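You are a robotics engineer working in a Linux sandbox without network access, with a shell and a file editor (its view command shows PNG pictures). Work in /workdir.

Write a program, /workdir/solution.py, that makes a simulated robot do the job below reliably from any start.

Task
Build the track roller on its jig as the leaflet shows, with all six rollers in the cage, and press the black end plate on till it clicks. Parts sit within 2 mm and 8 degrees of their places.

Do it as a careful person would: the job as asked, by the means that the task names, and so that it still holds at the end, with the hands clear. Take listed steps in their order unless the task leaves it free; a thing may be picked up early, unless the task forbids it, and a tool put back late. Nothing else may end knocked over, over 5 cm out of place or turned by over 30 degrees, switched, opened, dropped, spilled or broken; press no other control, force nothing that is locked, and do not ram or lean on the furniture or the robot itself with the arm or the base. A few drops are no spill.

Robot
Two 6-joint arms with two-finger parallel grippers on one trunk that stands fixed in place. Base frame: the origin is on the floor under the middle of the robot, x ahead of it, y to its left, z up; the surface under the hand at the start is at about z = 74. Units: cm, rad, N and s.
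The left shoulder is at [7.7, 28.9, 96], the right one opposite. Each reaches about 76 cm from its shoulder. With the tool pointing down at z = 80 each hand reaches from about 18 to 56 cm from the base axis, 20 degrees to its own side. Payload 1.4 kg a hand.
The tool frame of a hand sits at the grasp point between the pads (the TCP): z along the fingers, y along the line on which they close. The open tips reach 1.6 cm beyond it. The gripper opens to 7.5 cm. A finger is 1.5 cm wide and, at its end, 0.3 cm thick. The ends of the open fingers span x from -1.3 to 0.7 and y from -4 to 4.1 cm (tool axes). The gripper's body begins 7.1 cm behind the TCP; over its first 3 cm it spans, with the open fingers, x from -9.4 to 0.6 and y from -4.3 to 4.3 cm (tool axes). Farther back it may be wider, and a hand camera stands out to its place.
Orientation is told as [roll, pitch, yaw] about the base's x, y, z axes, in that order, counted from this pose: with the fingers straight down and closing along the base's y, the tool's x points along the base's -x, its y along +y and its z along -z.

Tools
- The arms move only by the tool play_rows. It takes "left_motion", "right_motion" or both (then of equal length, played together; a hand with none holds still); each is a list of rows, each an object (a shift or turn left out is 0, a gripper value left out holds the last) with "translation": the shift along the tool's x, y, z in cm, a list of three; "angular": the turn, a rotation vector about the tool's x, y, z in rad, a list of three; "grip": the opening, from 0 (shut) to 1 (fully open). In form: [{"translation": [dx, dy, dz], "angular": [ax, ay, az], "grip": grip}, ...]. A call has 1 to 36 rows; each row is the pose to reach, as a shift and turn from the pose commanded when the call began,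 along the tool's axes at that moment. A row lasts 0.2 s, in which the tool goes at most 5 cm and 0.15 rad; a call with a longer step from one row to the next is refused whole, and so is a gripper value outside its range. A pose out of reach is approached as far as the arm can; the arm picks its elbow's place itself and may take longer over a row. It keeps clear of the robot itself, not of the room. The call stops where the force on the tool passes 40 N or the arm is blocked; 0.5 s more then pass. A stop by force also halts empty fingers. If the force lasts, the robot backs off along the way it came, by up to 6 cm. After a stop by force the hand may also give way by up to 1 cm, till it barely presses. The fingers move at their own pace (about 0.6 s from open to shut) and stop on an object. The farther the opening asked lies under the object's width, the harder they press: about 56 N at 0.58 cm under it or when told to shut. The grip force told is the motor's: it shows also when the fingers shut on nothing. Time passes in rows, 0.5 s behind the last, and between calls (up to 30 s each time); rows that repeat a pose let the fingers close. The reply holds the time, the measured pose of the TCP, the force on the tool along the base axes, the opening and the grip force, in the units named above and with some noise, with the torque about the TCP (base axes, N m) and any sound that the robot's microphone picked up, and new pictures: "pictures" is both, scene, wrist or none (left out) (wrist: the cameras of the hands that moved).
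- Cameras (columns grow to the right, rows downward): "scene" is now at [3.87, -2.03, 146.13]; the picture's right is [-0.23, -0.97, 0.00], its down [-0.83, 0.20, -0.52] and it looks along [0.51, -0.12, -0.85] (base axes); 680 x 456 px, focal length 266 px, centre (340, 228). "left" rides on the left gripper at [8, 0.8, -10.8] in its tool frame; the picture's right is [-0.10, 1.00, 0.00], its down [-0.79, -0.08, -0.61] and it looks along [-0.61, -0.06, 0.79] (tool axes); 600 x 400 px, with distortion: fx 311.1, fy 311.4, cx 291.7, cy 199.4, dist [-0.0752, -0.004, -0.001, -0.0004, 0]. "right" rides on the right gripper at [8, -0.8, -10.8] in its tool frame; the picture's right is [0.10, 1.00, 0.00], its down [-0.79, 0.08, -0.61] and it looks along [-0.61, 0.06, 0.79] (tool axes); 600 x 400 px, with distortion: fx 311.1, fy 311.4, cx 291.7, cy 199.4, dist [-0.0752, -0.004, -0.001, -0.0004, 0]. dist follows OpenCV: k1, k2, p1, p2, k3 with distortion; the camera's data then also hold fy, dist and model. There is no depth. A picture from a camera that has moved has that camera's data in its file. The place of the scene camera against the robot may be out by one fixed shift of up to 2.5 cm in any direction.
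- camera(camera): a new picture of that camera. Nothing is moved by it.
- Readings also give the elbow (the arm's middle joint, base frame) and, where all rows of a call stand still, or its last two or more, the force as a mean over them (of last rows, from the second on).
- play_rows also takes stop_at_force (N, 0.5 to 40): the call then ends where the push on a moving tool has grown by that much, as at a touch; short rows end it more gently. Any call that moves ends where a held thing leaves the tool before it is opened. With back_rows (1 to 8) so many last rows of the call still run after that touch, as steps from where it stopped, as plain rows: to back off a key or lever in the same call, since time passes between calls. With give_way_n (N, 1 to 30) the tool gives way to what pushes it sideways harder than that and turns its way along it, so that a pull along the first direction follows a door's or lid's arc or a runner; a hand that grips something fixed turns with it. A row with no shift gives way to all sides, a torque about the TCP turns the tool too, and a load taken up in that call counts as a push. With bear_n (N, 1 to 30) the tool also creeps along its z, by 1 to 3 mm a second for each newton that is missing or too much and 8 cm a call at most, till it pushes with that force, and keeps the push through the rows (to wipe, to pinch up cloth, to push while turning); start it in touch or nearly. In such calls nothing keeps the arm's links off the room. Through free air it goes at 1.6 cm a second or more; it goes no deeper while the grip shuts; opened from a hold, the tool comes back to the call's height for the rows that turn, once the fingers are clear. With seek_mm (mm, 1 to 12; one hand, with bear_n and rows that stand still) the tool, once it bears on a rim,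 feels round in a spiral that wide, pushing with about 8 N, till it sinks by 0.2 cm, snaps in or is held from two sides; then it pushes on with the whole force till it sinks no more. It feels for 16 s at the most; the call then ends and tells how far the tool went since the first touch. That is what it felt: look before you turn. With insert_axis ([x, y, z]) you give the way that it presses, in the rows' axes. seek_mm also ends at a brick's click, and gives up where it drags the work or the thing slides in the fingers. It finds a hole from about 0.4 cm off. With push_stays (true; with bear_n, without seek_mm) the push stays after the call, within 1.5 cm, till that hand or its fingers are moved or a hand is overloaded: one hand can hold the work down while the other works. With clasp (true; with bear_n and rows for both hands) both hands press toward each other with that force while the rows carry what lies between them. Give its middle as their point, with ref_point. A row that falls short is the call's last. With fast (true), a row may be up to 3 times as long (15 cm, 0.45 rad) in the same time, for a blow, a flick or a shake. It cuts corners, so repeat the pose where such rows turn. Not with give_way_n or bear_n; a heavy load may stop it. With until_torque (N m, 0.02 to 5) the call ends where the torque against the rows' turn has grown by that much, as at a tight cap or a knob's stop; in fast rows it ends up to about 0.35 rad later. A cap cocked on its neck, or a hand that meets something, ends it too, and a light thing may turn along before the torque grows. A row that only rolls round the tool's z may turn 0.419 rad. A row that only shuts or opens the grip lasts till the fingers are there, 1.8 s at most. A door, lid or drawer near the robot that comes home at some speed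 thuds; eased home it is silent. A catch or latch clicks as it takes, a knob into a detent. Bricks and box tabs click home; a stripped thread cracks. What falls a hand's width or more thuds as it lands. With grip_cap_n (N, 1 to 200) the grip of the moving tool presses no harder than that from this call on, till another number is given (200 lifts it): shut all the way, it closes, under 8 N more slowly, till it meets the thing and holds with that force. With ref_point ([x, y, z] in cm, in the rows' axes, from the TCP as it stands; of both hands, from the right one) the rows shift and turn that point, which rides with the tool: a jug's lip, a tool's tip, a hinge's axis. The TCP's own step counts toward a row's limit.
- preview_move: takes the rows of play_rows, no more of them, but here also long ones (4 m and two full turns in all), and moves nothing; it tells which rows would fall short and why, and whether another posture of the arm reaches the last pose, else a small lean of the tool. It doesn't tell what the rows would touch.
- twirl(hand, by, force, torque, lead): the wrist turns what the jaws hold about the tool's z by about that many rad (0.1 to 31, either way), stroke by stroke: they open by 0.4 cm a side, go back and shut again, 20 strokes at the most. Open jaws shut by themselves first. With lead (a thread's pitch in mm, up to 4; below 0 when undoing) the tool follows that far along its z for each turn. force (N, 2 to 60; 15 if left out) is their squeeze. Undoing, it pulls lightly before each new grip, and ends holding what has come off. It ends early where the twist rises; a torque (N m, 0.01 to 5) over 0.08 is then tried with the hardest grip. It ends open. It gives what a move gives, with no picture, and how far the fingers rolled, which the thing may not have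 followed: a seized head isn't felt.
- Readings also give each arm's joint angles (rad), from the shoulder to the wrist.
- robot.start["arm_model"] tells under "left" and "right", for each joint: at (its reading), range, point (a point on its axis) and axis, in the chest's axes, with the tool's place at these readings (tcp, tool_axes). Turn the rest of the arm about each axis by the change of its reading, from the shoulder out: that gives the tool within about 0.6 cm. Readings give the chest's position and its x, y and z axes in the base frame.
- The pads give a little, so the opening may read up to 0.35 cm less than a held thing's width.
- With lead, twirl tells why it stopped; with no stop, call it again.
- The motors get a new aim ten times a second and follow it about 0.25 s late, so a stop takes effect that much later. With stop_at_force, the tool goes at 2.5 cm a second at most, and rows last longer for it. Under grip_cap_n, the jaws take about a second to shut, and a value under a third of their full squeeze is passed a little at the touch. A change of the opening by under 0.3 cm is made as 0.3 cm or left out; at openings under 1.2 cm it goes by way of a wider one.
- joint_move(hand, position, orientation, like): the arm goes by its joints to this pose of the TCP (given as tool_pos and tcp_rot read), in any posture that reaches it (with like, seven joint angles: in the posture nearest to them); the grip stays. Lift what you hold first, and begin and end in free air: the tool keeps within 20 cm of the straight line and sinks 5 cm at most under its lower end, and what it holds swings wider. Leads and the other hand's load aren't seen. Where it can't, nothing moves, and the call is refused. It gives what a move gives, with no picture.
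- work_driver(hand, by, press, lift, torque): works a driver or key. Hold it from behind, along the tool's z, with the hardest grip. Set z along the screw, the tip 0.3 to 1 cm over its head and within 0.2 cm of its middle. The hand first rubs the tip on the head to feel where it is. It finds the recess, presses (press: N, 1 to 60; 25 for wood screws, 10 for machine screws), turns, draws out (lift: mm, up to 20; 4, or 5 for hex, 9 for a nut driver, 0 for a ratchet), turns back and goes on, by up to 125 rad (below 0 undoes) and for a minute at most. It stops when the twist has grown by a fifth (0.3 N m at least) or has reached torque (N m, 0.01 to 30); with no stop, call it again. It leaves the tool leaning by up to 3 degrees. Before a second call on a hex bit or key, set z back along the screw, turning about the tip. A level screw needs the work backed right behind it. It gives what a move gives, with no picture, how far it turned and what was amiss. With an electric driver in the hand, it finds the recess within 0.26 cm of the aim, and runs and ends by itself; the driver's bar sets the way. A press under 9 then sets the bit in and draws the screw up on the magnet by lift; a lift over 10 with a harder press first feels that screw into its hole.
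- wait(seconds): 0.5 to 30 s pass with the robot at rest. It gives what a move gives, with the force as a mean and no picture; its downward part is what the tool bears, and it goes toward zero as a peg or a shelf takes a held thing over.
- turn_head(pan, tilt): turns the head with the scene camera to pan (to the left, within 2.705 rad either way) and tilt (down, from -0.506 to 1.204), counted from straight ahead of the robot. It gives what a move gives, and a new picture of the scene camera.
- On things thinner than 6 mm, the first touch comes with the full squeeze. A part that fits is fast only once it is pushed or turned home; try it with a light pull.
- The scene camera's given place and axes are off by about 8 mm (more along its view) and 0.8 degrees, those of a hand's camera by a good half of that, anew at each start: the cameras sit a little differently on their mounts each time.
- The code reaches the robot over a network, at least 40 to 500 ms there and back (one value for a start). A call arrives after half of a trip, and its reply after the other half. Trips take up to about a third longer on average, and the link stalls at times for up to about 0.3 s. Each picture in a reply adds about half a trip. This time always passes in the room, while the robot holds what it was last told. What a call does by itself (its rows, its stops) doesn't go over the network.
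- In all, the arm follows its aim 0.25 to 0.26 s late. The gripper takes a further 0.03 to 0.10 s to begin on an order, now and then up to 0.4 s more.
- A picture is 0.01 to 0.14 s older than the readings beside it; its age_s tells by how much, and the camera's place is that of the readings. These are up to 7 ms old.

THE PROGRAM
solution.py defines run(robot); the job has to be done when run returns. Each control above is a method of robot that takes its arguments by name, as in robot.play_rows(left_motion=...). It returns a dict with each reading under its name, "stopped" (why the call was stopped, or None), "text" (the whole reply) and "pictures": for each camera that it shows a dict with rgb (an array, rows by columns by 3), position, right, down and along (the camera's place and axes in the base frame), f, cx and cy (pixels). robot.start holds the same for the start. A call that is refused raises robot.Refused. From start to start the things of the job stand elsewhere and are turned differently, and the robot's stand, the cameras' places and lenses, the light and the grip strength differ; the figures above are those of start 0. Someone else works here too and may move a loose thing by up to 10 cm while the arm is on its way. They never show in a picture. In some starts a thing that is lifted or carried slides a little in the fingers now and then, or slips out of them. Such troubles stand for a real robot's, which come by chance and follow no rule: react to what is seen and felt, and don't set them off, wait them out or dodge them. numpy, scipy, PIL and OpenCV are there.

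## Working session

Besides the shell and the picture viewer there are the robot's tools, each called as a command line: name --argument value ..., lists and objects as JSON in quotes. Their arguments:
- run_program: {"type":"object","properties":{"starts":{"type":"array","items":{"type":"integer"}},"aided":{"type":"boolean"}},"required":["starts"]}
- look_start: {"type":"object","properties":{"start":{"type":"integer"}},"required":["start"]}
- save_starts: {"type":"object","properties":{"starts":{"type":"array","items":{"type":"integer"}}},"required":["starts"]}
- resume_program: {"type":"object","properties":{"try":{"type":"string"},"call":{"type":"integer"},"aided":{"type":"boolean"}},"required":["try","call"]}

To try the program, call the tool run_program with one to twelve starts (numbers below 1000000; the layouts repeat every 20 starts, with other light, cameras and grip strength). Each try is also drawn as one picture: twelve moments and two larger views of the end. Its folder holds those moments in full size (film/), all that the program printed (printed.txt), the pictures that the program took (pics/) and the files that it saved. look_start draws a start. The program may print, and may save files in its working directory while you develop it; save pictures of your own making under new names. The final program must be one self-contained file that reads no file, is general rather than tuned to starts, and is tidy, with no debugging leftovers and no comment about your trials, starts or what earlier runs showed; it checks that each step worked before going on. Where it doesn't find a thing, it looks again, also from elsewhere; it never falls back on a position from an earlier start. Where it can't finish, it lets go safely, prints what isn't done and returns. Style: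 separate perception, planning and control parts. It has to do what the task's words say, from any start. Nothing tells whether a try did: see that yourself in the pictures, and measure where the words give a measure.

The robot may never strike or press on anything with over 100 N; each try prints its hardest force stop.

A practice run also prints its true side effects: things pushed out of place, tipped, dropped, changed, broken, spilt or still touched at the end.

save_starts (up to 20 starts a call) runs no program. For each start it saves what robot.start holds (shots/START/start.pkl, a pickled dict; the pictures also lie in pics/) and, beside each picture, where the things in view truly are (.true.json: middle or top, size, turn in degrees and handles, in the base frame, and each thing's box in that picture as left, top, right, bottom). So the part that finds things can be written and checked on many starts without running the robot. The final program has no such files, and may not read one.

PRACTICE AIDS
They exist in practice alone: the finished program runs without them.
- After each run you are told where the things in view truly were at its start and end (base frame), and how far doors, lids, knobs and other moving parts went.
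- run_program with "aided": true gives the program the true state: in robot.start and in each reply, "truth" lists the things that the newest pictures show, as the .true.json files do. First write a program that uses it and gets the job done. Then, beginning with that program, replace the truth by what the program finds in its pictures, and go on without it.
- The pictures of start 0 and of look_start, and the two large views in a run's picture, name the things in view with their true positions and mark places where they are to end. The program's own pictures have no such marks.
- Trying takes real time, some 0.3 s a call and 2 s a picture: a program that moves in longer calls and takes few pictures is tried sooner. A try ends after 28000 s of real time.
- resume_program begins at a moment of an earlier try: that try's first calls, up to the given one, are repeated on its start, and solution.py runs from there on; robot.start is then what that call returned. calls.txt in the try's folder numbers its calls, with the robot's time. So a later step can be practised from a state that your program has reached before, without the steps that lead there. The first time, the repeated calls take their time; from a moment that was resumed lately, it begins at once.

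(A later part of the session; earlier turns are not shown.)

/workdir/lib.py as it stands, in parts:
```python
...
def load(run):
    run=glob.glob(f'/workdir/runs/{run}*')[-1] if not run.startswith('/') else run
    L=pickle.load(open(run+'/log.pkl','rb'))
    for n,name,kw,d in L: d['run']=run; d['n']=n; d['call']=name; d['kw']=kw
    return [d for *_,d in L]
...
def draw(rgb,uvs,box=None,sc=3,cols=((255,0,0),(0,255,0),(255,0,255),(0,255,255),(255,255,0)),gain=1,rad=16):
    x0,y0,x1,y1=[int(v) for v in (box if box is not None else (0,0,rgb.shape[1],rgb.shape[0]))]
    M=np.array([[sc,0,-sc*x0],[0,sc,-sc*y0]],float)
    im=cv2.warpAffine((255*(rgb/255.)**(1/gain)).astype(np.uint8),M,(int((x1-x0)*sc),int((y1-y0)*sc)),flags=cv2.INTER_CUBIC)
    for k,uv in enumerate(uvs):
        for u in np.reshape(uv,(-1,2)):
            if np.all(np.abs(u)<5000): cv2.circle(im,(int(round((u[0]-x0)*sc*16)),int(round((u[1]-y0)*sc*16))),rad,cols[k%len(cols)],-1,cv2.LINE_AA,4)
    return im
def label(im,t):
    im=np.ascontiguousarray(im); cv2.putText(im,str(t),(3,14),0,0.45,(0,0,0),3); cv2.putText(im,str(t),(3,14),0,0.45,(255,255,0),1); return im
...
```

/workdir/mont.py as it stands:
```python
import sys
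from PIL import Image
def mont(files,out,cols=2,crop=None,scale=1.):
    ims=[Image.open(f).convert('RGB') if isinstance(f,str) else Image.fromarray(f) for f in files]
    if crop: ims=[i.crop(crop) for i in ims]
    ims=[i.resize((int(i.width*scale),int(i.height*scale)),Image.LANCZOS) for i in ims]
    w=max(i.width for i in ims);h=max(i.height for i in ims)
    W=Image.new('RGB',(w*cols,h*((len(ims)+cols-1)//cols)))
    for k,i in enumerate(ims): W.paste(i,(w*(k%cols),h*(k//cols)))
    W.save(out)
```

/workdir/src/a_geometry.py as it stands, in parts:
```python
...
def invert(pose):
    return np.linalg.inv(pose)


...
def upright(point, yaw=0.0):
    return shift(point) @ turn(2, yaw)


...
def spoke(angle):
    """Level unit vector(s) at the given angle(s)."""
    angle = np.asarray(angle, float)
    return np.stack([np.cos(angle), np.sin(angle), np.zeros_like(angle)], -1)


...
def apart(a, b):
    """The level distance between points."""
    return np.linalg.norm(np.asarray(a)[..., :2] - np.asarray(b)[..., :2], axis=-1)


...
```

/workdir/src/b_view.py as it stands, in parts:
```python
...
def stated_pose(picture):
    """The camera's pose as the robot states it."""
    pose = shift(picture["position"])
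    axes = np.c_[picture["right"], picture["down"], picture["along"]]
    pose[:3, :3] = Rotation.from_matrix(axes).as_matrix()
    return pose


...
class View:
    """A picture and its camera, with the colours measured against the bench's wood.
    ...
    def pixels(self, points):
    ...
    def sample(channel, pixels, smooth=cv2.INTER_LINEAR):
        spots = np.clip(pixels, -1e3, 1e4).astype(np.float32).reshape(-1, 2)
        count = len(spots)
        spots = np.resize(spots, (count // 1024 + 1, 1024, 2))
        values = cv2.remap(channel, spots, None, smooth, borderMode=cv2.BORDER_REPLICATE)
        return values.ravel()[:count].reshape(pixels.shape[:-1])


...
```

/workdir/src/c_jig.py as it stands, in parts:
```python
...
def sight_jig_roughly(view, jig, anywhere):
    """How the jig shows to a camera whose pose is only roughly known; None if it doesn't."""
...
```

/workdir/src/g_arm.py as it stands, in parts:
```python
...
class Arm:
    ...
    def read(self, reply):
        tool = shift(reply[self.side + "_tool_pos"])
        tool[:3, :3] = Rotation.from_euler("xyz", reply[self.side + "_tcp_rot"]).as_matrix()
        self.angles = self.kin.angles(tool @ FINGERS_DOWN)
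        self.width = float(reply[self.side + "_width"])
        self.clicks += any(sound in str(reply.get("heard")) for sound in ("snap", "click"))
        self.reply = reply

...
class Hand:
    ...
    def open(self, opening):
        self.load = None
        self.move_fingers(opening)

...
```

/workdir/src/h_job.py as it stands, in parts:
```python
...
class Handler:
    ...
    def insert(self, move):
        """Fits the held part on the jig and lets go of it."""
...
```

run_program --starts '[1001,1022,1043,1064,1087,1109,1130,1152,1173,1195,1216,1239]'

```text
start 1001: the program ran to its end; ended at 1392 s after 483 calls; force stops 0; side effects: none; picture: runs/036_start1001/film.png
truly, at the start (base frame, cm): flanged inner race middle [32.2, 5.3, 75.8], turned -36.0 degrees; brass cage middle [52.5, -11.0, 74.9], turned 32.0 degrees; steel tyre middle [47.8, 15.3, 75.2], turned -150.0 degrees; bearing roller middle [51.0, -3.3, 75.0], turned 135.0 degrees; bearing roller middle [33.4, -10.2, 75.0], turned -81.0 degrees; bearing roller middle [41.2, 7.7, 75.0], turned -9.0 degrees; bearing roller middle [54.6, -2.2, 75.0], turned 38.0 degrees; bearing roller middle [28.4, 15.5, 75.0], turned -64.0 degrees; bearing roller middle [50.3, -22.9, 75.0], turned -50.0 degrees; black end plate middle [29.9, -19.7, 74.4], turned -41.0 degrees; roller block middle [42.3, -15.0, 74.6], turned -90.0 degrees; green steel type middle [44.9, -30.3, 77.0], turned -90.0 degrees; red steel type middle [44.9, -34.7, 77.0], turned 0.0 degrees; purple steel type middle [49.7, -30.3, 77.0], turned -90.0 degrees; type block middle [47.3, -32.5, 75.1], turned -90.0 degrees; white steel type middle [49.7, -34.7, 77.0], turned -180.0 degrees
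truly, at the end (base frame, cm): flanged inner race middle [43.8, -1.5, 77.8], turned -136.0 degrees; brass cage middle [43.9, -1.5, 77.4], turned 30.0 degrees; steel tyre middle [43.9, -1.6, 77.7], turned -161.0 degrees; bearing roller middle [45.4, -2.3, 77.8], turned -162.0 degrees; bearing roller middle [43.8, 0.1, 77.8], turned 158.0 degrees; bearing roller middle [42.5, -2.4, 77.8], turned 140.0 degrees; bearing roller middle [42.4, -0.7, 77.8], turned -84.0 degrees; bearing roller middle [43.9, -3.3, 77.8], turned -106.0 degrees; black end plate middle [43.8, -1.5, 79.3], turned -151.0 degrees; red hose plug middle [38.4, 46.9, 74.7], turned -180.0 degrees; green hose plug middle [33.9, 33.9, 74.7], turned -180.0 degrees; red steel type middle [44.9, -34.7, 77.0], turned 0.0 degrees; blue steel type middle [44.9, -61.3, 77.0], turned 0.0 degrees; green steel type middle [44.9, -30.3, 77.0], turned -90.0 degrees; yellow hose plug middle [47.4, 44.9, 74.7], turned -180.0 degrees; blue hose plug middle [42.9, 31.4, 74.7], turned -180.0 degrees
The track roller is built.

start 1022: the program ran to its end; ended at 1187 s after 450 calls; force stops 0; side effects: none; picture: runs/036_start1022/film.png
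truly, at the start (base frame, cm): flanged inner race middle [23.1, -4.2, 75.8], turned 9.0 degrees; brass cage middle [27.1, 9.2, 74.9], turned 0.0 degrees; steel tyre middle [43.6, 14.6, 75.2], turned -7.0 degrees; bearing roller middle [50.3, 5.2, 75.0], turned -9.0 degrees; bearing roller middle [46.6, -4.8, 75.0], turned 47.0 degrees; bearing roller middle [45.8, -12.5, 75.0], turned 32.0 degrees; bearing roller middle [38.8, 5.5, 74.6], turned -12.0 degrees; bearing roller middle [40.2, -20.5, 75.0], turned 65.0 degrees; bearing roller middle [44.1, -23.7, 75.0], turned 18.0 degrees; black end plate middle [44.7, 1.2, 74.4], turned -108.0 degrees; roller block middle [32.3, -15.0, 74.6], turned -90.0 degrees; green steel type middle [34.9, -30.3, 77.0], turned -90.0 degrees; purple steel type middle [39.7, -30.3, 77.0], turned -90.0 degrees; red steel type middle [34.9, -34.7, 77.0], turned 0.0 degrees; type block middle [37.3, -32.5, 75.1], turned -90.0 degrees; white steel type middle [39.7, -34.7, 77.0], turned -180.0 degrees
truly, at the end (base frame, cm): flanged inner race middle [33.8, -1.5, 77.8], turned 59.0 degrees; steel tyre middle [33.8, -1.5, 77.7], turned -37.0 degrees; black end plate middle [33.8, -1.5, 79.3], turned -118.0 degrees; red hose plug middle [28.4, 46.9, 74.7], turned -180.0 degrees; green hose plug middle [23.9, 33.9, 74.7], turned -180.0 degrees; red steel type middle [34.9, -34.7, 77.0], turned 0.0 degrees; blue steel type middle [34.9, -61.3, 77.0], turned 0.0 degrees; yellow hose plug middle [37.4, 44.9, 74.7], turned -180.0 degrees; green steel type middle [34.9, -30.3, 77.0], turned -90.0 degrees; orange steel type middle [34.9, -65.7, 77.0], turned -90.0 degrees; white steel type middle [39.7, -34.7, 77.0], turned -180.0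 degrees; yellow steel type middle [39.7, -61.3, 77.0], turned -90.0 degrees; blue hose plug middle [32.9, 31.4, 74.7], turned -180.0 degrees; type block middle [37.3, -32.5, 75.1], turned -90.0 degrees; type block middle [37.3, -63.5, 75.1], turned -90.0 degrees; brass wedge middle [45.8, -53.0, 77.2], turned -90.0 degrees
The track roller is built.

start 1043: the program ran to its end; ended at 1510 s after 535 calls; force stops 0; side effects: none; picture: runs/036_start1043/film.png
truly, at the start (base frame, cm): flanged inner race middle [33.6, 6.6, 75.8], turned -96.0 degrees; brass cage middle [18.5, 1.7, 74.9], turned 23.0 degrees; steel tyre middle [38.4, 19.1, 75.2], turned 153.0 degrees; bearing roller middle [44.1, 11.5, 75.0], turned -61.0 degrees; bearing roller middle [28.4, -12.7, 74.6], turned 80.0 degrees; bearing roller middle [26.7, 1.7, 75.0], turned 40.0 degrees; bearing roller middle [29.2, 18.7, 75.0], turned -102.0 degrees; bearing roller middle [25.8, -16.9, 75.0], turned -141.0 degrees; bearing roller middle [37.5, 12.4, 75.0], turned -9.0 degrees; black end plate middle [23.1, 10.8, 74.4], turned 65.0 degrees; blue hose plug middle [32.9, 31.4, 74.7], turned -180.0 degrees; green hose plug middle [23.9, 33.9, 74.7], turned -180.0 degrees; roller block middle [36.7, -12.9, 74.6], turned -79.0 degrees; yellow hose plug middle [37.4, 44.9, 74.7], turned -180.0 degrees; green steel type middle [34.9, -30.3, 77.0], turned -90.0 degrees; red hose plug middle [28.4, 46.9, 74.7], turned -180.0 degrees
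truly, at the end (base frame, cm): flanged inner race middle [33.8, -1.5, 77.8], turned -66.0 degrees; steel tyre middle [33.7, -1.6, 77.7], turned 154.0 degrees; bearing roller middle [33.7, 0.1, 77.8], turned -39.0 degrees; bearing roller middle [32.3, -0.8, 77.8], turned 70.0 degrees; black end plate middle [33.8, -1.5, 79.3], turned 15.0 degrees; red hose plug middle [28.4, 46.9, 74.7], turned -180.0 degrees; green hose plug middle [23.9, 33.9, 74.7], turned -180.0 degrees; blue steel type middle [34.9, -61.3, 77.0], turned 0.0 degrees; red steel type middle [34.9, -34.7, 77.0], turned 0.0 degrees; yellow hose plug middle [37.4, 44.9, 74.7], turned -180.0 degrees; orange steel type middle [34.9, -65.7, 77.0], turned -90.0 degrees; green steel type middle [34.9, -30.3, 77.0], turned -90.0 degrees; yellow steel type middle [39.7, -61.3, 77.0], turned -90.0 degrees; white steel type middle [39.7, -34.7, 77.0], turned -180.0 degrees; blue hose plug middle [32.9, 31.4, 74.7], turned -180.0 degrees; type block middle [37.3, -63.5, 75.1], turned -90.0 degrees
The track roller is built.

start 1064: the program ran to its end; ended at 1666 s after 637 calls; force stops 0; side effects: none; picture: runs/036_start1064/film.png
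truly, at the start (base frame, cm): flanged inner race middle [44.1, -28.2, 75.8], turned -156.0 degrees; brass cage middle [42.4, 4.7, 74.9], turned 153.0 degrees; steel tyre middle [33.3, 3.5, 75.2], turned 74.0 degrees; bearing roller middle [51.2, -17.0, 75.0], turned 131.0 degrees; bearing roller middle [32.1, -27.2, 75.0], turned -135.0 degrees; bearing roller middle [50.4, -0.2, 75.0], turned 174.0 degrees; bearing roller middle [46.1, -20.5, 75.0], turned 173.0 degrees; bearing roller middle [24.6, 0.1, 75.0], turned -124.0 degrees; black end plate middle [45.3, -13.0, 74.4], turned -12.0 degrees; roller block middle [32.3, -20.0, 74.6], turned -90.0 degrees; green steel type middle [34.9, -35.3, 77.0], turned -90.0 degrees; purple steel type middle [39.7, -35.3, 77.0], turned -90.0 degrees; red steel type middle [34.9, -39.7, 77.0], turned 0.0 degrees; type block middle [37.3, -37.5, 75.1], turned -90.0 degrees; white steel type middle [39.7, -39.7, 77.0], turned -180.0 degrees; blue hose plug middle [32.9, 26.4, 74.7], turned -180.0 degrees
truly, at the end (base frame, cm): flanged inner race middle [33.8, -6.5, 77.8], turned -119.0 degrees; brass cage middle [33.8, -6.5, 77.4], turned 150.0 degrees; steel tyre middle [33.8, -6.5, 77.7], turned 56.0 degrees; bearing roller middle [32.3, -7.3, 77.8], turned 85.0 degrees; bearing roller middle [32.3, -5.7, 77.8], turned -9.0 degrees; bearing roller middle [35.3, -5.6, 77.8], turned 168.0 degrees; bearing roller middle [33.8, -8.2, 77.8], turned -56.0 degrees; bearing roller middle [35.3, -7.3, 77.8], turned 48.0 degrees; bearing roller middle [33.8, -4.8, 77.8], turned -115.0 degrees; black end plate middle [33.8, -6.5, 79.3], turned 8.0 degrees; red hose plug middle [28.4, 41.9, 74.7], turned -180.0 degrees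; red steel type middle [34.9, -39.7, 77.0], turned 0.0 degrees; green steel type middle [34.9, -35.3, 77.0], turned -90.0 degrees; white steel type middle [39.7, -39.7, 77.0], turned -180.0 degrees; green hose plug middle [23.9, 28.9, 74.7], turned -180.0 degrees; type block middle [37.3, -37.5, 75.1], turned -90.0 degrees
The track roller is built.

start 1087: the program ran to its end; ended at 1438 s after 564 calls; force stops 0; side effects: none; picture: runs/036_start1087/film.png
truly, at the start (base frame, cm): flanged inner race middle [30.6, 2.8, 75.8], turned -67.0 degrees; brass cage middle [32.7, 14.1, 74.9], turned -91.0 degrees; steel tyre middle [44.4, 26.6, 75.2], turned -64.0 degrees; bearing roller middle [37.6, 6.3, 75.8], turned -151.0 degrees; bearing roller middle [42.0, 2.2, 75.8], turned -124.0 degrees; bearing roller middle [23.6, 12.9, 75.0], turned -15.0 degrees; bearing roller middle [48.9, -17.1, 75.0], turned 110.0 degrees; bearing roller middle [44.1, 8.3, 75.0], turned 52.0 degrees; bearing roller middle [52.5, -0.2, 75.0], turned 156.0 degrees; black end plate middle [50.1, -7.3, 74.4], turned -58.0 degrees; roller block middle [37.3, -10.0, 74.6], turned -90.0 degrees; green steel type middle [39.9, -25.3, 77.0], turned -90.0 degrees; blue hose plug middle [37.9, 36.4, 74.7], turned -180.0 degrees; green hose plug middle [28.9, 38.9, 74.7], turned -180.0 degrees; purple steel type middle [44.7, -25.3, 77.0], turned -90.0 degrees; red steel type middle [39.9, -29.7, 77.0], turned 0.0 degrees
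truly, at the end (base frame, cm): flanged inner race middle [38.8, 3.5, 77.8], turned -97.0 degrees; brass cage middle [38.8, 3.5, 77.4], turned -89.0 degrees; steel tyre middle [38.8, 3.6, 77.7], turned -72.0 degrees; bearing roller middle [38.9, 1.8, 77.8], turned 110.0 degrees; bearing roller middle [40.3, 4.4, 77.8], turned 27.0 degrees; bearing roller middle [37.3, 4.4, 77.8], turned -101.0 degrees; bearing roller middle [37.4, 2.7, 77.8], turned -111.0 degrees; black end plate middle [38.8, 3.5, 79.3], turned -39.0 degrees; green hose plug middle [28.9, 38.9, 74.7], turned -180.0 degrees; red hose plug middle [33.4, 51.9, 74.7], turned -180.0 degrees; blue steel type middle [39.9, -56.3, 77.0], turned 0.0 degrees; orange steel type middle [39.9, -60.7, 77.0], turned -90.0 degrees; blue hose plug middle [37.9, 36.4, 74.7], turned -180.0 degrees; red steel type middle [39.9, -29.7, 77.0], turned 0.0 degrees; yellow steel type middle [44.7, -56.3, 77.0], turned -90.0 degrees; yellow hose plug middle [42.4, 49.9, 74.7], turned -180.0 degrees
The track roller is built.

start 1109: the program ran to its end; ended at 1207 s after 465 calls; force stops 0; side effects: none; picture: runs/036_start1109/film.png
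truly, at the start (base frame, cm): flanged inner race middle [52.8, 0.4, 75.8], turned 129.0 degrees; brass cage middle [49.6, -15.6, 74.9], turned 103.0 degrees; steel tyre middle [38.5, 20.7, 75.2], turned -88.0 degrees; bearing roller middle [30.0, -3.4, 75.0], turned -131.0 degrees; bearing roller middle [29.8, -8.2, 75.0], turned 82.0 degrees; bearing roller middle [39.0, 11.6, 75.0], turned 146.0 degrees; bearing roller middle [42.9, 8.8, 75.0], turned 87.0 degrees; bearing roller middle [40.9, 5.1, 75.0], turned -150.0 degrees; bearing roller middle [24.2, -11.8, 75.0], turned -11.0 degrees; black end plate middle [24.1, -1.8, 74.4], turned -117.0 degrees; roller block middle [37.3, -15.0, 74.6], turned -90.0 degrees; green steel type middle [39.9, -30.3, 77.0], turned -90.0 degrees; purple steel type middle [44.7, -30.3, 77.0], turned -90.0 degrees; red steel type middle [39.9, -34.7, 77.0], turned 0.0 degrees; type block middle [42.3, -32.5, 75.1], turned -90.0 degrees; blue hose plug middle [37.9, 31.4, 74.7], turned -180.0 degrees
truly, at the end (base frame, cm): flanged inner race middle [38.8, -1.5, 77.8], turned 119.0 degrees; brass cage middle [38.9, -1.5, 77.4], turned 89.0 degrees; steel tyre middle [38.9, -1.5, 77.7], turned -67.0 degrees; bearing roller middle [38.9, 0.2, 77.8], turned 2.0 degrees; bearing roller middle [37.4, -2.3, 77.8], turned -54.0 degrees; bearing roller middle [40.4, -0.7, 77.8], turned -121.0 degrees; bearing roller middle [40.3, -2.3, 77.8], turned -90.0 degrees; black end plate middle [38.8, -1.5, 79.3], turned 73.0 degrees; red hose plug middle [33.4, 46.9, 74.7], turned -180.0 degrees; green hose plug middle [28.9, 33.9, 74.7], turned -180.0 degrees; red steel type middle [39.9, -34.7, 77.0], turned 0.0 degrees; blue steel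 type middle [39.9, -61.3, 77.0], turned 0.0 degrees; green steel type middle [39.9, -30.3, 77.0], turned -90.0 degrees; yellow hose plug middle [42.4, 44.9, 74.7], turned -180.0 degrees; white steel type middle [44.7, -34.7, 77.0], turned -180.0 degrees; orange steel type middle [39.9, -65.7, 77.0], turned -90.0 degrees
The track roller is built.

start 1130: the program ran to its end; ended at 3053 s after 994 calls; force stops 0; side effects: none; picture: runs/036_start1130/film.png
truly, at the start (base frame, cm): flanged inner race middle [56.7, 12.2, 75.8], turned 175.0 degrees; brass cage middle [30.5, 23.9, 74.9], turned -51.0 degrees; steel tyre middle [49.8, 21.0, 75.2], turned -103.0 degrees; bearing roller middle [26.3, 10.5, 75.0], turned -31.0 degrees; bearing roller middle [41.9, 27.3, 75.0], turned 70.0 degrees; bearing roller middle [46.5, 9.8, 75.8], turned 39.0 degrees; bearing roller middle [39.3, 5.2, 75.8], turned 36.0 degrees; bearing roller middle [35.1, 5.7, 75.0], turned 13.0 degrees; bearing roller middle [37.2, -18.0, 75.0], turned 86.0 degrees; black end plate middle [31.1, -2.8, 74.4], turned -139.0 degrees; roller block middle [42.3, -5.0, 74.6], turned -90.0 degrees; green steel type middle [44.9, -20.3, 77.0], turned -90.0 degrees; red steel type middle [44.9, -24.7, 77.0], turned 0.0 degrees; purple steel type middle [49.7, -20.3, 77.0], turned -90.0 degrees; type block middle [47.3, -22.5, 75.1], turned -90.0 degrees; white steel type middle [49.7, -24.7, 77.0], turned -180.0 degrees
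truly, at the end (base frame, cm): flanged inner race middle [43.8, 8.5, 77.8], turned 130.0 degrees; steel tyre middle [43.9, 8.5, 77.7], turned -171.0 degrees; black end plate middle [43.8, 8.5, 79.3], turned 141.0 degrees; green hose plug middle [33.9, 43.9, 74.7], turned -180.0 degrees; red hose plug middle [38.4, 56.9, 74.7], turned -180.0 degrees; blue steel type middle [44.9, -51.3, 77.0], turned 0.0 degrees; blue hose plug middle [42.9, 41.4, 74.7], turned -180.0 degrees; orange steel type middle [44.9, -55.7, 77.0], turned -90.0 degrees; type block middle [47.3, -53.5, 75.1], turned -90.0 degrees; yellow steel type middle [49.7, -51.3, 77.0], turned -90.0 degrees; yellow hose plug middle [47.4, 54.9, 74.7], turned -180.0 degrees; red steel type middle [44.9, -24.7, 77.0], turned 0.0 degrees; brass wedge middle [55.8, -43.0, 77.2], turned -90.0 degrees; green steel type middle [44.9, -20.3, 77.0], turned -90.0 degrees
The track roller is built.

start 1152: the program ran to its end; ended at 1355 s after 511 calls; force stops 0; side effects: none; picture: runs/036_start1152/film.png
truly, at the start (base frame, cm): flanged inner race middle [23.1, 27.4, 75.8], turned 24.0 degrees; brass cage middle [33.5, 21.0, 74.9], turned 107.0 degrees; steel tyre middle [33.4, 32.8, 75.2], turned 135.0 degrees; bearing roller middle [23.1, 18.5, 75.0], turned -96.0 degrees; bearing roller middle [38.7, 19.8, 75.0], turned 130.0 degrees; bearing roller middle [42.8, 9.7, 75.0], turned 101.0 degrees; bearing roller middle [41.2, 1.6, 75.0], turned 1.0 degrees; bearing roller middle [35.6, 11.8, 75.8], turned 55.0 degrees; bearing roller middle [46.3, -0.3, 75.0], turned -100.0 degrees; black end plate middle [18.7, -2.0, 74.4], turned -68.0 degrees; red steel type middle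 [34.9, -24.7, 77.0], turned 0.0 degrees; blue steel type middle [34.9, -51.3, 77.0], turned 0.0 degrees; white steel type middle [39.7, -24.7, 77.0], turned -180.0 degrees; brass wedge middle [45.8, -43.0, 77.2], turned -90.0 degrees; yellow steel type middle [39.7, -51.3, 77.0], turned -90.0 degrees; blue hose plug middle [32.9, 41.4, 74.7], turned -180.0 degrees
truly, at the end (base frame, cm): flanged inner race middle [33.8, 8.5, 77.8], turned -95.0 degrees; steel tyre middle [33.9, 8.5, 77.7], turned 146.0 degrees; black end plate middle [33.8, 8.5, 79.3], turned 172.0 degrees; green hose plug middle [23.9, 43.9, 74.7], turned -180.0 degrees; blue steel type middle [34.9, -51.3, 77.0], turned 0.0 degrees; red hose plug middle [28.4, 56.9, 74.7], turned -180.0 degrees; orange steel type middle [34.9, -55.7, 77.0], turned -90.0 degrees; blue hose plug middle [32.9, 41.4, 74.7], turned -180.0 degrees; yellow steel type middle [39.7, -51.3, 77.0], turned -90.0 degrees; type block middle [37.3, -53.5, 75.1], turned -90.0 degrees; yellow hose plug middle [37.4, 54.9, 74.7], turned -180.0 degrees; brass wedge middle [45.8, -43.0, 77.2], turned -90.0 degrees; red steel type middle [34.9, -24.7, 77.0], turned 0.0 degrees; wedge block middle [45.8, -43.0, 75.2], turned -90.0 degrees; white steel type middle [39.7, -24.7, 77.0], turned -180.0 degrees; green steel type middle [34.9, -20.3, 77.0], turned -90.0 degrees
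The track roller is built.

start 1173: the program ran to its end; ended at 1557 s after 588 calls; force stops 0; side effects: none; picture: runs/036_start1173/film.png
truly, at the start (base frame, cm): flanged inner race middle [20.7, -12.2, 75.8], turned 69.0 degrees; brass cage middle [43.7, 21.0, 74.9], turned 18.0 degrees; steel tyre middle [41.3, 30.7, 75.2], turned 60.0 degrees; bearing roller middle [47.4, 12.3, 75.0], turned 94.0 degrees; bearing roller middle [48.9, -12.8, 75.0], turned 150.0 degrees; bearing roller middle [26.2, 4.8, 75.0], turned -75.0 degrees; bearing roller middle [33.8, 21.9, 75.0], turned -161.0 degrees; bearing roller middle [29.2, 16.5, 75.0], turned 178.0 degrees; bearing roller middle [40.1, 8.4, 74.6], turned 89.0 degrees; black end plate middle [45.0, -5.4, 74.4], turned -149.0 degrees; roller block middle [32.3, -5.0, 74.6], turned -90.0 degrees; green steel type middle [34.9, -20.3, 77.0], turned -90.0 degrees; purple steel type middle [39.7, -20.3, 77.0], turned -90.0 degrees; blue hose plug middle [32.9, 41.4, 74.7], turned -180.0 degrees; red steel type middle [34.9, -24.7, 77.0], turned 0.0 degrees; type block middle [37.3, -22.5, 75.1], turned -90.0 degrees
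truly, at the end (base frame, cm): flanged inner race middle [33.8, 8.5, 77.8], turned -161.0 degrees; steel tyre middle [33.8, 8.6, 77.7], turned 39.0 degrees; black end plate middle [33.8, 8.5, 79.3], turned -139.0 degrees; green hose plug middle [23.9, 43.9, 74.7], turned -180.0 degrees; blue steel type middle [34.9, -51.3, 77.0], turned 0.0 degrees; red hose plug middle [28.4, 56.9, 74.7], turned -180.0 degrees; blue hose plug middle [32.9, 41.4, 74.7], turned -180.0 degrees; orange steel type middle [34.9, -55.7, 77.0], turned -90.0 degrees; yellow steel type middle [39.7, -51.3, 77.0], turned -90.0 degrees; type block middle [37.3, -53.5, 75.1], turned -90.0 degrees; yellow hose plug middle [37.4, 54.9, 74.7], turned -180.0 degrees; brass wedge middle [45.8, -43.0, 77.2], turned -90.0 degrees; red steel type middle [34.9, -24.7, 77.0], turned 0.0 degrees; wedge block middle [45.8, -43.0, 75.2], turned -90.0 degrees; white steel type middle [39.7, -24.7, 77.0], turned -180.0 degrees; green steel type middle [34.9, -20.3, 77.0], turned -90.0 degrees
The track roller is built.

start 1195: the program ran to its end; ended at 1256 s after 495 calls; force stops 0; side effects: none; picture: runs/036_start1195/film.png
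truly, at the start (base frame, cm): flanged inner race middle [31.8, 4.1, 75.8], turned -149.0 degrees; brass cage middle [30.9, 35.7, 74.9], turned 47.0 degrees; steel tyre middle [46.5, 24.4, 75.2], turned 59.0 degrees; bearing roller middle [56.3, -3.5, 75.0], turned -5.0 degrees; bearing roller middle [32.6, -11.4, 75.0], turned -136.0 degrees; bearing roller middle [38.0, 1.7, 75.0], turned 33.0 degrees; bearing roller middle [51.6, 17.5, 75.0], turned 53.0 degrees; bearing roller middle [34.4, 11.1, 75.0], turned 114.0 degrees; bearing roller middle [55.2, 2.8, 75.0], turned -111.0 degrees; black end plate middle [54.4, 10.5, 74.4], turned -43.0 degrees; roller block middle [42.3, -5.0, 74.6], turned -90.0 degrees; green steel type middle [44.9, -20.3, 77.0], turned -90.0 degrees; red steel type middle [44.9, -24.7, 77.0], turned 0.0 degrees; purple steel type middle [49.7, -20.3, 77.0], turned -90.0 degrees; type block middle [47.3, -22.5, 75.1], turned -90.0 degrees; green hose plug middle [33.9, 43.9, 74.7], turned -180.0 degrees
truly, at the end (base frame, cm): flanged inner race middle [43.8, 8.5, 77.8], turned -129.0 degrees; steel tyre middle [43.7, 8.6, 77.7], turned 131.0 degrees; black end plate middle [43.8, 8.5, 79.3], turned -54.0 degrees; green hose plug middle [33.9, 43.9, 74.7], turned -180.0 degrees; red hose plug middle [38.4, 56.9, 74.7], turned -180.0 degrees; blue hose plug middle [42.9, 41.4, 74.7], turned -180.0 degrees; blue steel type middle [44.9, -51.3, 77.0], turned 0.0 degrees; orange steel type middle [44.9, -55.7, 77.0], turned -90.0 degrees; yellow hose plug middle [47.4, 54.9, 74.7], turned -180.0 degrees; type block middle [47.3, -53.5, 75.1], turned -90.0 degrees; yellow steel type middle [49.7, -51.3, 77.0], turned -90.0 degrees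; red steel type middle [44.9, -24.7, 77.0], turned 0.0 degrees
The track roller is built.

start 1216: the program ran to its end; ended at 1235 s after 465 calls; force stops 0; side effects: none; picture: runs/036_start1216/film.png
truly, at the start (base frame, cm): flanged inner race middle [50.9, -16.1, 75.8], turned 130.0 degrees; brass cage middle [34.2, 15.1, 74.9], turned 10.0 degrees; steel tyre middle [43.9, 13.0, 75.2], turned 124.0 degrees; bearing roller middle [53.3, -27.4, 75.0], turned -141.0 degrees; bearing roller middle [47.6, -2.0, 75.0], turned -66.0 degrees; bearing roller middle [51.9, -7.9, 75.0], turned -13.0 degrees; bearing roller middle [44.0, -21.6, 75.0], turned -65.0 degrees; bearing roller middle [29.0, -6.7, 75.0], turned -69.0 degrees; bearing roller middle [26.8, -10.6, 75.0], turned 87.0 degrees; black end plate middle [52.3, 4.1, 74.4], turned 165.0 degrees; green steel type middle [39.9, -30.3, 77.0], turned -90.0 degrees; roller block middle [37.3, -15.0, 74.6], turned -90.0 degrees; red steel type middle [39.9, -34.7, 77.0], turned 0.0 degrees; purple steel type middle [44.7, -30.3, 77.0], turned -90.0 degrees; red hose plug middle [33.4, 46.9, 74.7], turned -180.0 degrees; type block middle [42.3, -32.5, 75.1], turned -90.0 degrees
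truly, at the end (base frame, cm): flanged inner race middle [38.8, -1.5, 77.8], turned -120.0 degrees; steel tyre middle [38.9, -1.5, 77.7], turned 54.0 degrees; black end plate middle [38.8, -1.5, 79.3], turned 145.0 degrees; red hose plug middle [33.4, 46.9, 74.7], turned -180.0 degrees; green hose plug middle [28.9, 33.9, 74.7], turned -180.0 degrees; red steel type middle [39.9, -34.7, 77.0], turned 0.0 degrees; blue steel type middle [39.9, -61.3, 77.0], turned 0.0 degrees; yellow hose plug middle [42.4, 44.9, 74.7], turned -180.0 degrees; green steel type middle [39.9, -30.3, 77.0], turned -90.0 degrees; orange steel type middle [39.9, -65.7, 77.0], turned -90.0 degrees; blue hose plug middle [37.9, 31.4, 74.7], turned -180.0 degrees; white steel type middle [44.7, -34.7, 77.0], turned -180.0 degrees; yellow steel type middle [44.7, -61.3, 77.0], turned -90.0 degrees; type block middle [42.3, -32.5, 75.1], turned -90.0 degrees; type block middle [42.3, -63.5, 75.1], turned -90.0 degrees; purple steel type middle [44.7, -30.3, 77.0], turned -90.0 degrees
The track roller is built.

start 1239: the program ran to its end; ended at 1261 s after 464 calls; force stops 0; side effects: none; picture: runs/036_start1239/film.png
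truly, at the start (base frame, cm): flanged inner race middle [45.8, 3.8, 75.8], turned 175.0 degrees; brass cage middle [38.8, 26.2, 74.9], turned 38.0 degrees; steel tyre middle [47.0, 15.5, 75.2], turned -109.0 degrees; bearing roller middle [34.9, -24.8, 75.0], turned -79.0 degrees; bearing roller middle [30.4, -22.8, 75.0], turned 147.0 degrees; bearing roller middle [36.6, 1.2, 75.8], turned 172.0 degrees; bearing roller middle [42.1, 9.2, 75.0], turned -37.0 degrees; bearing roller middle [27.7, 3.6, 75.0], turned 37.0 degrees; bearing roller middle [23.7, -0.7, 75.0], turned -164.0 degrees; black end plate middle [44.2, -8.7, 74.4], turned -18.0 degrees; roller block middle [32.3, -15.0, 74.6], turned -90.0 degrees; green steel type middle [34.9, -30.3, 77.0], turned -90.0 degrees; purple steel type middle [39.7, -30.3, 77.0], turned -90.0 degrees; red steel type middle [34.9, -34.7, 77.0], turned 0.0 degrees; type block middle [37.3, -32.5, 75.1], turned -90.0 degrees; white steel type middle [39.7, -34.7, 77.0], turned -180.0 degrees
truly, at the end (base frame, cm): flanged inner race middle [33.8, -1.5, 77.8], turned 179.0 degrees; brass cage middle [33.8, -1.5, 77.4], turned 93.0 degrees; steel tyre middle [33.9, -1.5, 77.7], turned -106.0 degrees; bearing roller middle [35.3, -0.5, 77.8], turned 143.0 degrees; bearing roller middle [34.0, -3.3, 77.8], turned -9.0 degrees; bearing roller middle [32.4, -2.4, 77.8], turned -81.0 degrees; bearing roller middle [32.3, -0.8, 77.8], turned -104.0 degrees; black end plate middle [33.8, -1.5, 79.3], turned 2.0 degrees; red hose plug middle [28.4, 46.9, 74.7], turned -180.0 degrees; red steel type middle [34.9, -34.7, 77.0], turned 0.0 degrees; green hose plug middle [23.9, 33.9, 74.7], turned -180.0 degrees; blue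 steel type middle [34.9, -61.3, 77.0], turned 0.0 degrees; green steel type middle [34.9, -30.3, 77.0], turned -90.0 degrees; yellow hose plug middle [37.4, 44.9, 74.7], turned -180.0 degrees; white steel type middle [39.7, -34.7, 77.0], turned -180.0 degrees; orange steel type middle [34.9, -65.7, 77.0], turned -90.0 degrees
The track roller is built.
```

```bash
cd /workdir; ls runs/036_start1130 runs/036_start1130/pics | head -30; ls runs/036_start1130/pics | wc -l; sed -n 1,12p runs/036_start1130/calls.txt; grep -i -n "left the\|stopp\|thud\|snap\|click" runs/036_*/calls.txt | cut -c1-220 | head -40; cat runs/036_start1130/pics/$(ls runs/036_start1130/pics | grep json | tail -1)
```

```text
runs/036_start1130:
calls.txt
film
film.png
pics
printed.txt
solution.py

runs/036_start1130/pics:
000_left.json
000_left.png
000_right.json
000_right.png
000_scene.json
000_scene.png
004_scene.json
004_scene.png
009_right.json
009_right.png
013_right.json
013_right.png
017_right.json
017_right.png
021_right.json
021_right.png
025_right.json
025_right.png
029_right.json
029_right.png
033_right.json
464
1 5.6 s play_rows
2 10.4 s play_rows
3 12.0 s turn_head
4 14.9 s play_rows
5 22.8 s play_rows
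6 26.4 s play_rows
7 27.5 s play_rows
8 31.6 s play_rows
9 35.3 s play_rows
10 36.4 s play_rows
11 39.9 s play_rows
12 43.6 s play_rows
{"position": [42.62, 7.31, 97.32], "right": [-0.9321, 0.3611, -0.0267], "down": [0.3456, 0.9092, 0.2321], "along": [0.1081, 0.2071, -0.9723], "f": 311.1, "cx": 291.7, "cy": 199.4, "fy": 311.4, "dist": [-0.0752, -0.004, -0.001, -0.0004, 0], "model": "radial", "age_s": 0.014}
```

```bash
cd /workdir && cat lib.py | head -60; cat show.py
```

```text
import glob,pickle,json,sys,time
from PIL import Image
from mont import mont
for f in sorted(glob.glob('/workdir/src/*.py')): exec(compile(open(f).read(),f,'exec'))
np.set_printoptions(precision=3,suppress=True,linewidth=170)
def load(run):
    run=glob.glob(f'/workdir/runs/{run}*')[-1] if not run.startswith('/') else run
    L=pickle.load(open(run+'/log.pkl','rb'))
    for n,name,kw,d in L: d['run']=run; d['n']=n; d['call']=name; d['kw']=kw
    return [d for *_,d in L]
def pic(d,cam=None):
    cam=cam or list(d['pictures'])[0]; p=dict(d['pictures'][cam]); p['rgb']=cv2.imdecode(p['rgb'],1) if 'rgb' in p else np.array(Image.open(sorted(glob.glob(d['run']+'/pics/*scene.png'))[-1]).convert('RGB')); return p
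def grey(a,lo,hi): return np.repeat((255*ramp(a,lo,hi)).astype(np.uint8)[...,None],3,2)
def draw(rgb,uvs,box=None,sc=3,cols=((255,0,0),(0,255,0),(255,0,255),(0,255,255),(255,255,0)),gain=1,rad=16):
    x0,y0,x1,y1=[int(v) for v in (box if box is not None else (0,0,rgb.shape[1],rgb.shape[0]))]
    M=np.array([[sc,0,-sc*x0],[0,sc,-sc*y0]],float)
    im=cv2.warpAffine((255*(rgb/255.)**(1/gain)).astype(np.uint8),M,(int((x1-x0)*sc),int((y1-y0)*sc)),flags=cv2.INTER_CUBIC)
    for k,uv in enumerate(uvs):
        for u in np.reshape(uv,(-1,2)):
            if np.all(np.abs(u)<5000): cv2.circle(im,(int(round((u[0]-x0)*sc*16)),int(round((u[1]-y0)*sc*16))),rad,cols[k%len(cols)],-1,cv2.LINE_AA,4)
    return im
def label(im,t):
    im=np.ascontiguousarray(im); cv2.putText(im,str(t),(3,14),0,0.45,(0,0,0),3); cv2.putText(im,str(t),(3,14),0,0.45,(255,255,0),1); return im
RUNS=sorted(glob.glob('/workdir/runs/01[12]_*'))
def readq(K,d,side):
    T=shift(d[side+'_tool_pos']); T[:3,:3]=Rotation.from_euler('xyz',d[side+'_tcp_rot']).as_matrix(); return K.angles(T@FINGERS_DOWN)
def truth(d):
    t=d['truth']; return t['things'] if isinstance(t,dict) else t
def hovers():
    CAL=pickle.load(open('/workdir/cal.pkl','rb'))
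    for run in RUNS:
        L=load(run); b=[t for d in L if 'truth' in d for t in truth(d) if t['name']=='roller block'][0]
        J=upright(np.r_[b['centre'][:2],74],np.radians(b['yaw']+90))@shift([1.5,13.5,0])
        if run.endswith('103'): J=upright([33.8,-1.5,74])
        to=CAL[run]['jig']@invert(J)
        for d in L:
            if isinstance(d['tag'],tuple) and d['pictures']:
                side=list(d['pictures'])[0]; K=Kinematics(L[0],side); A=ArmModel(K,CAL[run][side][0]); A.errors=CAL[run][side][1]; q=readq(K,d,side); p=pic(d)
                ts=[t for t in truth(d) if t['name']==d['tag'][1] and apart(t['centre'],d['tag'][2])<0.5]
                if not ts: continue
                t=ts[0]; foot=carry(to,np.r_[t['centre'][:2],74.8 if t['foot_top_z'][0]>74.5 else 74])
                yield dict(run=run[-3:],side=side,p=p,view=View(p,A.camera(q)),tool=A.tool(q),name=t['name']+(' lying' if t['tilt']>45 else ''),foot=foot,yaw=np.radians(t['yaw'])+heading_of(to),jig=CAL[run]['jig'],n=d['n'])
def dbg(*a,**k): pass
KINDS={k.name:k for k in PARTS+(FALLEN_ROLLER,)}
def state(name='st305.pkl',run='030*305'):
    s=pickle.load(open('/workdir/'+name,'rb')); B=Bench.__new__(Bench); B.__dict__.update(s['b']); B.grid=Grid((44,0),48,0.2); B.lost=None; B.refuted=[]
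    B.loose=[Thing(KINDS[k],*r) for k,*r in s['loose']]; B.built=[Thing(KINDS[k],p,sure=True) for k,p in s['built']]
    st=pickle.load(open('/workdir/shots/0/start.pkl','rb')); M={}
    for side,(mt,e,o) in s['models'].items():
        M[side]=ArmModel(Kinematics(st,side),mt); M[side].errors=e; M[side].origin=o
    return B,Planner(B,M)
# usage: show.py run n1 n2 ... [-s halfsize cm] : crops round the TCP with fitted outlines
from lib import *
KINDS={k.name:k for k in PARTS+(FALLEN_ROLLER,)}
def crop(d,half=4.5,px=440,lines=True,at=None):
    p=pic(d); v=View(p,d['pose'],[hand_blocker(d['tool'],d['width']+0.1)]); uv=[]
    for name,pose in (d.get('fits',[]) if lines else []):
        o,b=(jig_outline,JIG_BODY) if name=='jig' else (prongs_outline,()) if name=='prongs' else (KINDS[name].outline,KINDS[name].core)
        uv.append(OutlineFitter(v,o,b).lay_out(pose)[1])
    P=carry(d['tool'],[0,0,3]) if at is None else at; c=v.pixels(P); k=311/np.linalg.norm(v.eye-P)*half
    return label(draw(p['rgb'],uv,box=(*(c-k),*(c+k)),sc=px/2/k,rad=14),(d['run'][-12:],d['n']))
if __name__=='__main__':
    a=sys.argv[1:]; half=4.5; px=440; lines='-n' not in a; a=[x for x in a if x!='-n']
    if '-s' in a: i=a.index('-s'); half=float(a[i+1]); del a[i:i+2]
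    if '-p' in a: i=a.index('-p'); px=int(a[i+1]); del a[i:i+2]
    L=load(a[0]); ims=[]
    for n in a[1:]:
        d=[d for d in L if d['n']<=int(n) and 'pose' in d and d['pictures']][-1]; ims.append(crop(d,half,px,lines))
    mont(ims,'a.png',min(len(ims),1760//px))
```

```bash
cd /workdir && cat > six.py <<'E'
# usage: six.py RUNPREFIX : for unaided runs, the last steep view of the open cage, and the last view of the work
from lib import *
import os,re
AX={0:(43.8,-6.5),1:(43.8,-1.5),2:(33.8,-1.5),3:(33.8,-1.5),4:(33.8,-6.5),5:(43.8,3.5),6:(33.8,-11.5),7:(38.8,3.5),8:(38.8,-6.5),9:(38.8,-1.5),10:(43.8,8.5),11:(43.8,8.5),12:(33.8,8.5),13:(33.8,8.5),14:(48.8,3.5),15:(43.8,8.5),16:(38.8,-1.5),17:(42.6,5.2),18:None,19:(33.8,-1.5)}
ims=[]
for run in sorted(glob.glob('runs/%s*'%sys.argv[1])):
    s=int(run.split('start')[1]); ax=AX[s%20] or tuple(map(float,sys.argv[2:4])); J=upright(np.r_[ax,74],np.pi/4*(s%20==17)); got=[]
    for f in sorted(glob.glob(run+'/pics/*[tT].json'),key=lambda f:-int(os.path.basename(f).split('_')[0])):
        p=json.load(open(f)); P=np.r_[ax,78.5]; e=np.array(p['position']); dist=np.linalg.norm(e-P)
        if not 15<dist<29 or apart(e,P)>0.35*dist: continue
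        p['rgb']=np.array(Image.open(f[:-4]+'png').convert('RGB')); v=View(p,stated_pose(p)); c=v.pixels(P)
        if abs(c[0]-292)>50 or not 60<c[1]<190: continue
        fit=sight_jig_roughly(v,J,anywhere=True)
        if fit is None: continue
        v.pose=J@invert(fit.pose)@v.pose; v=View(p,v.pose); c=v.pixels(P); k=311/dist*3.6
        ring=v.pixels(P+np.array([0,0,1.2])+2.15*spoke(np.arange(24)*np.pi/12)); dark=np.mean(v.sample(p['rgb'].mean(2).astype(np.float32),ring)<0.55*np.median(p['rgb'].mean(2)))
        im=label(draw(p['rgb'],[],box=(*(c-k),*(c+k)),sc=220/2/k),'%d/%s'%(s,os.path.basename(f)[:3]))
        if not got: got.append(im)
        elif dark<0.5: got.insert(0,im); break
    ims+=[cv2.resize(i,(220,220)) for i in (got+got)[:2]]
mont(ims,'a.png',8)
E
python six.py 036
```

```text
(no output)
```

View /workdir/a.png

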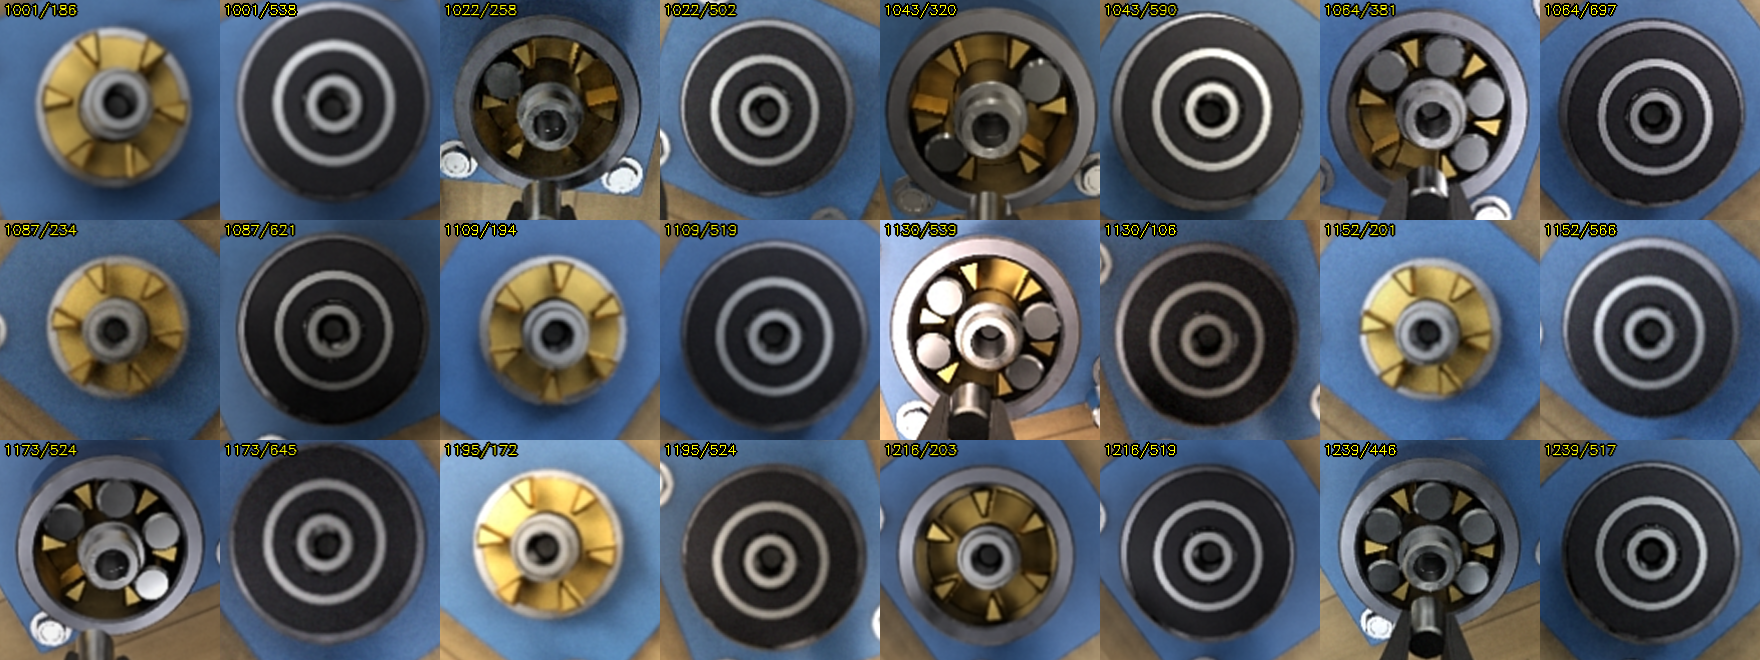

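```bash
cd /workdir && python - <<'E'
s=open('six.py').read()
s=s.replace("dark=np.mean(v.sample(p['rgb'].mean(2).astype(np.float32),ring)<0.55*np.median(p['rgb'].mean(2)))","ring=v.pixels(P+np.multiply.outer([1.6,1.8,2.0],spoke(np.arange(90)*np.pi/45))); dark=1-(v.sample(v.brass,ring)>0.5).mean()")
s=s.replace("elif dark<0.5:","elif dark<0.97:")
open('six.py','w').write(s)
E
python six.py 036
```

```text
(no output)
```

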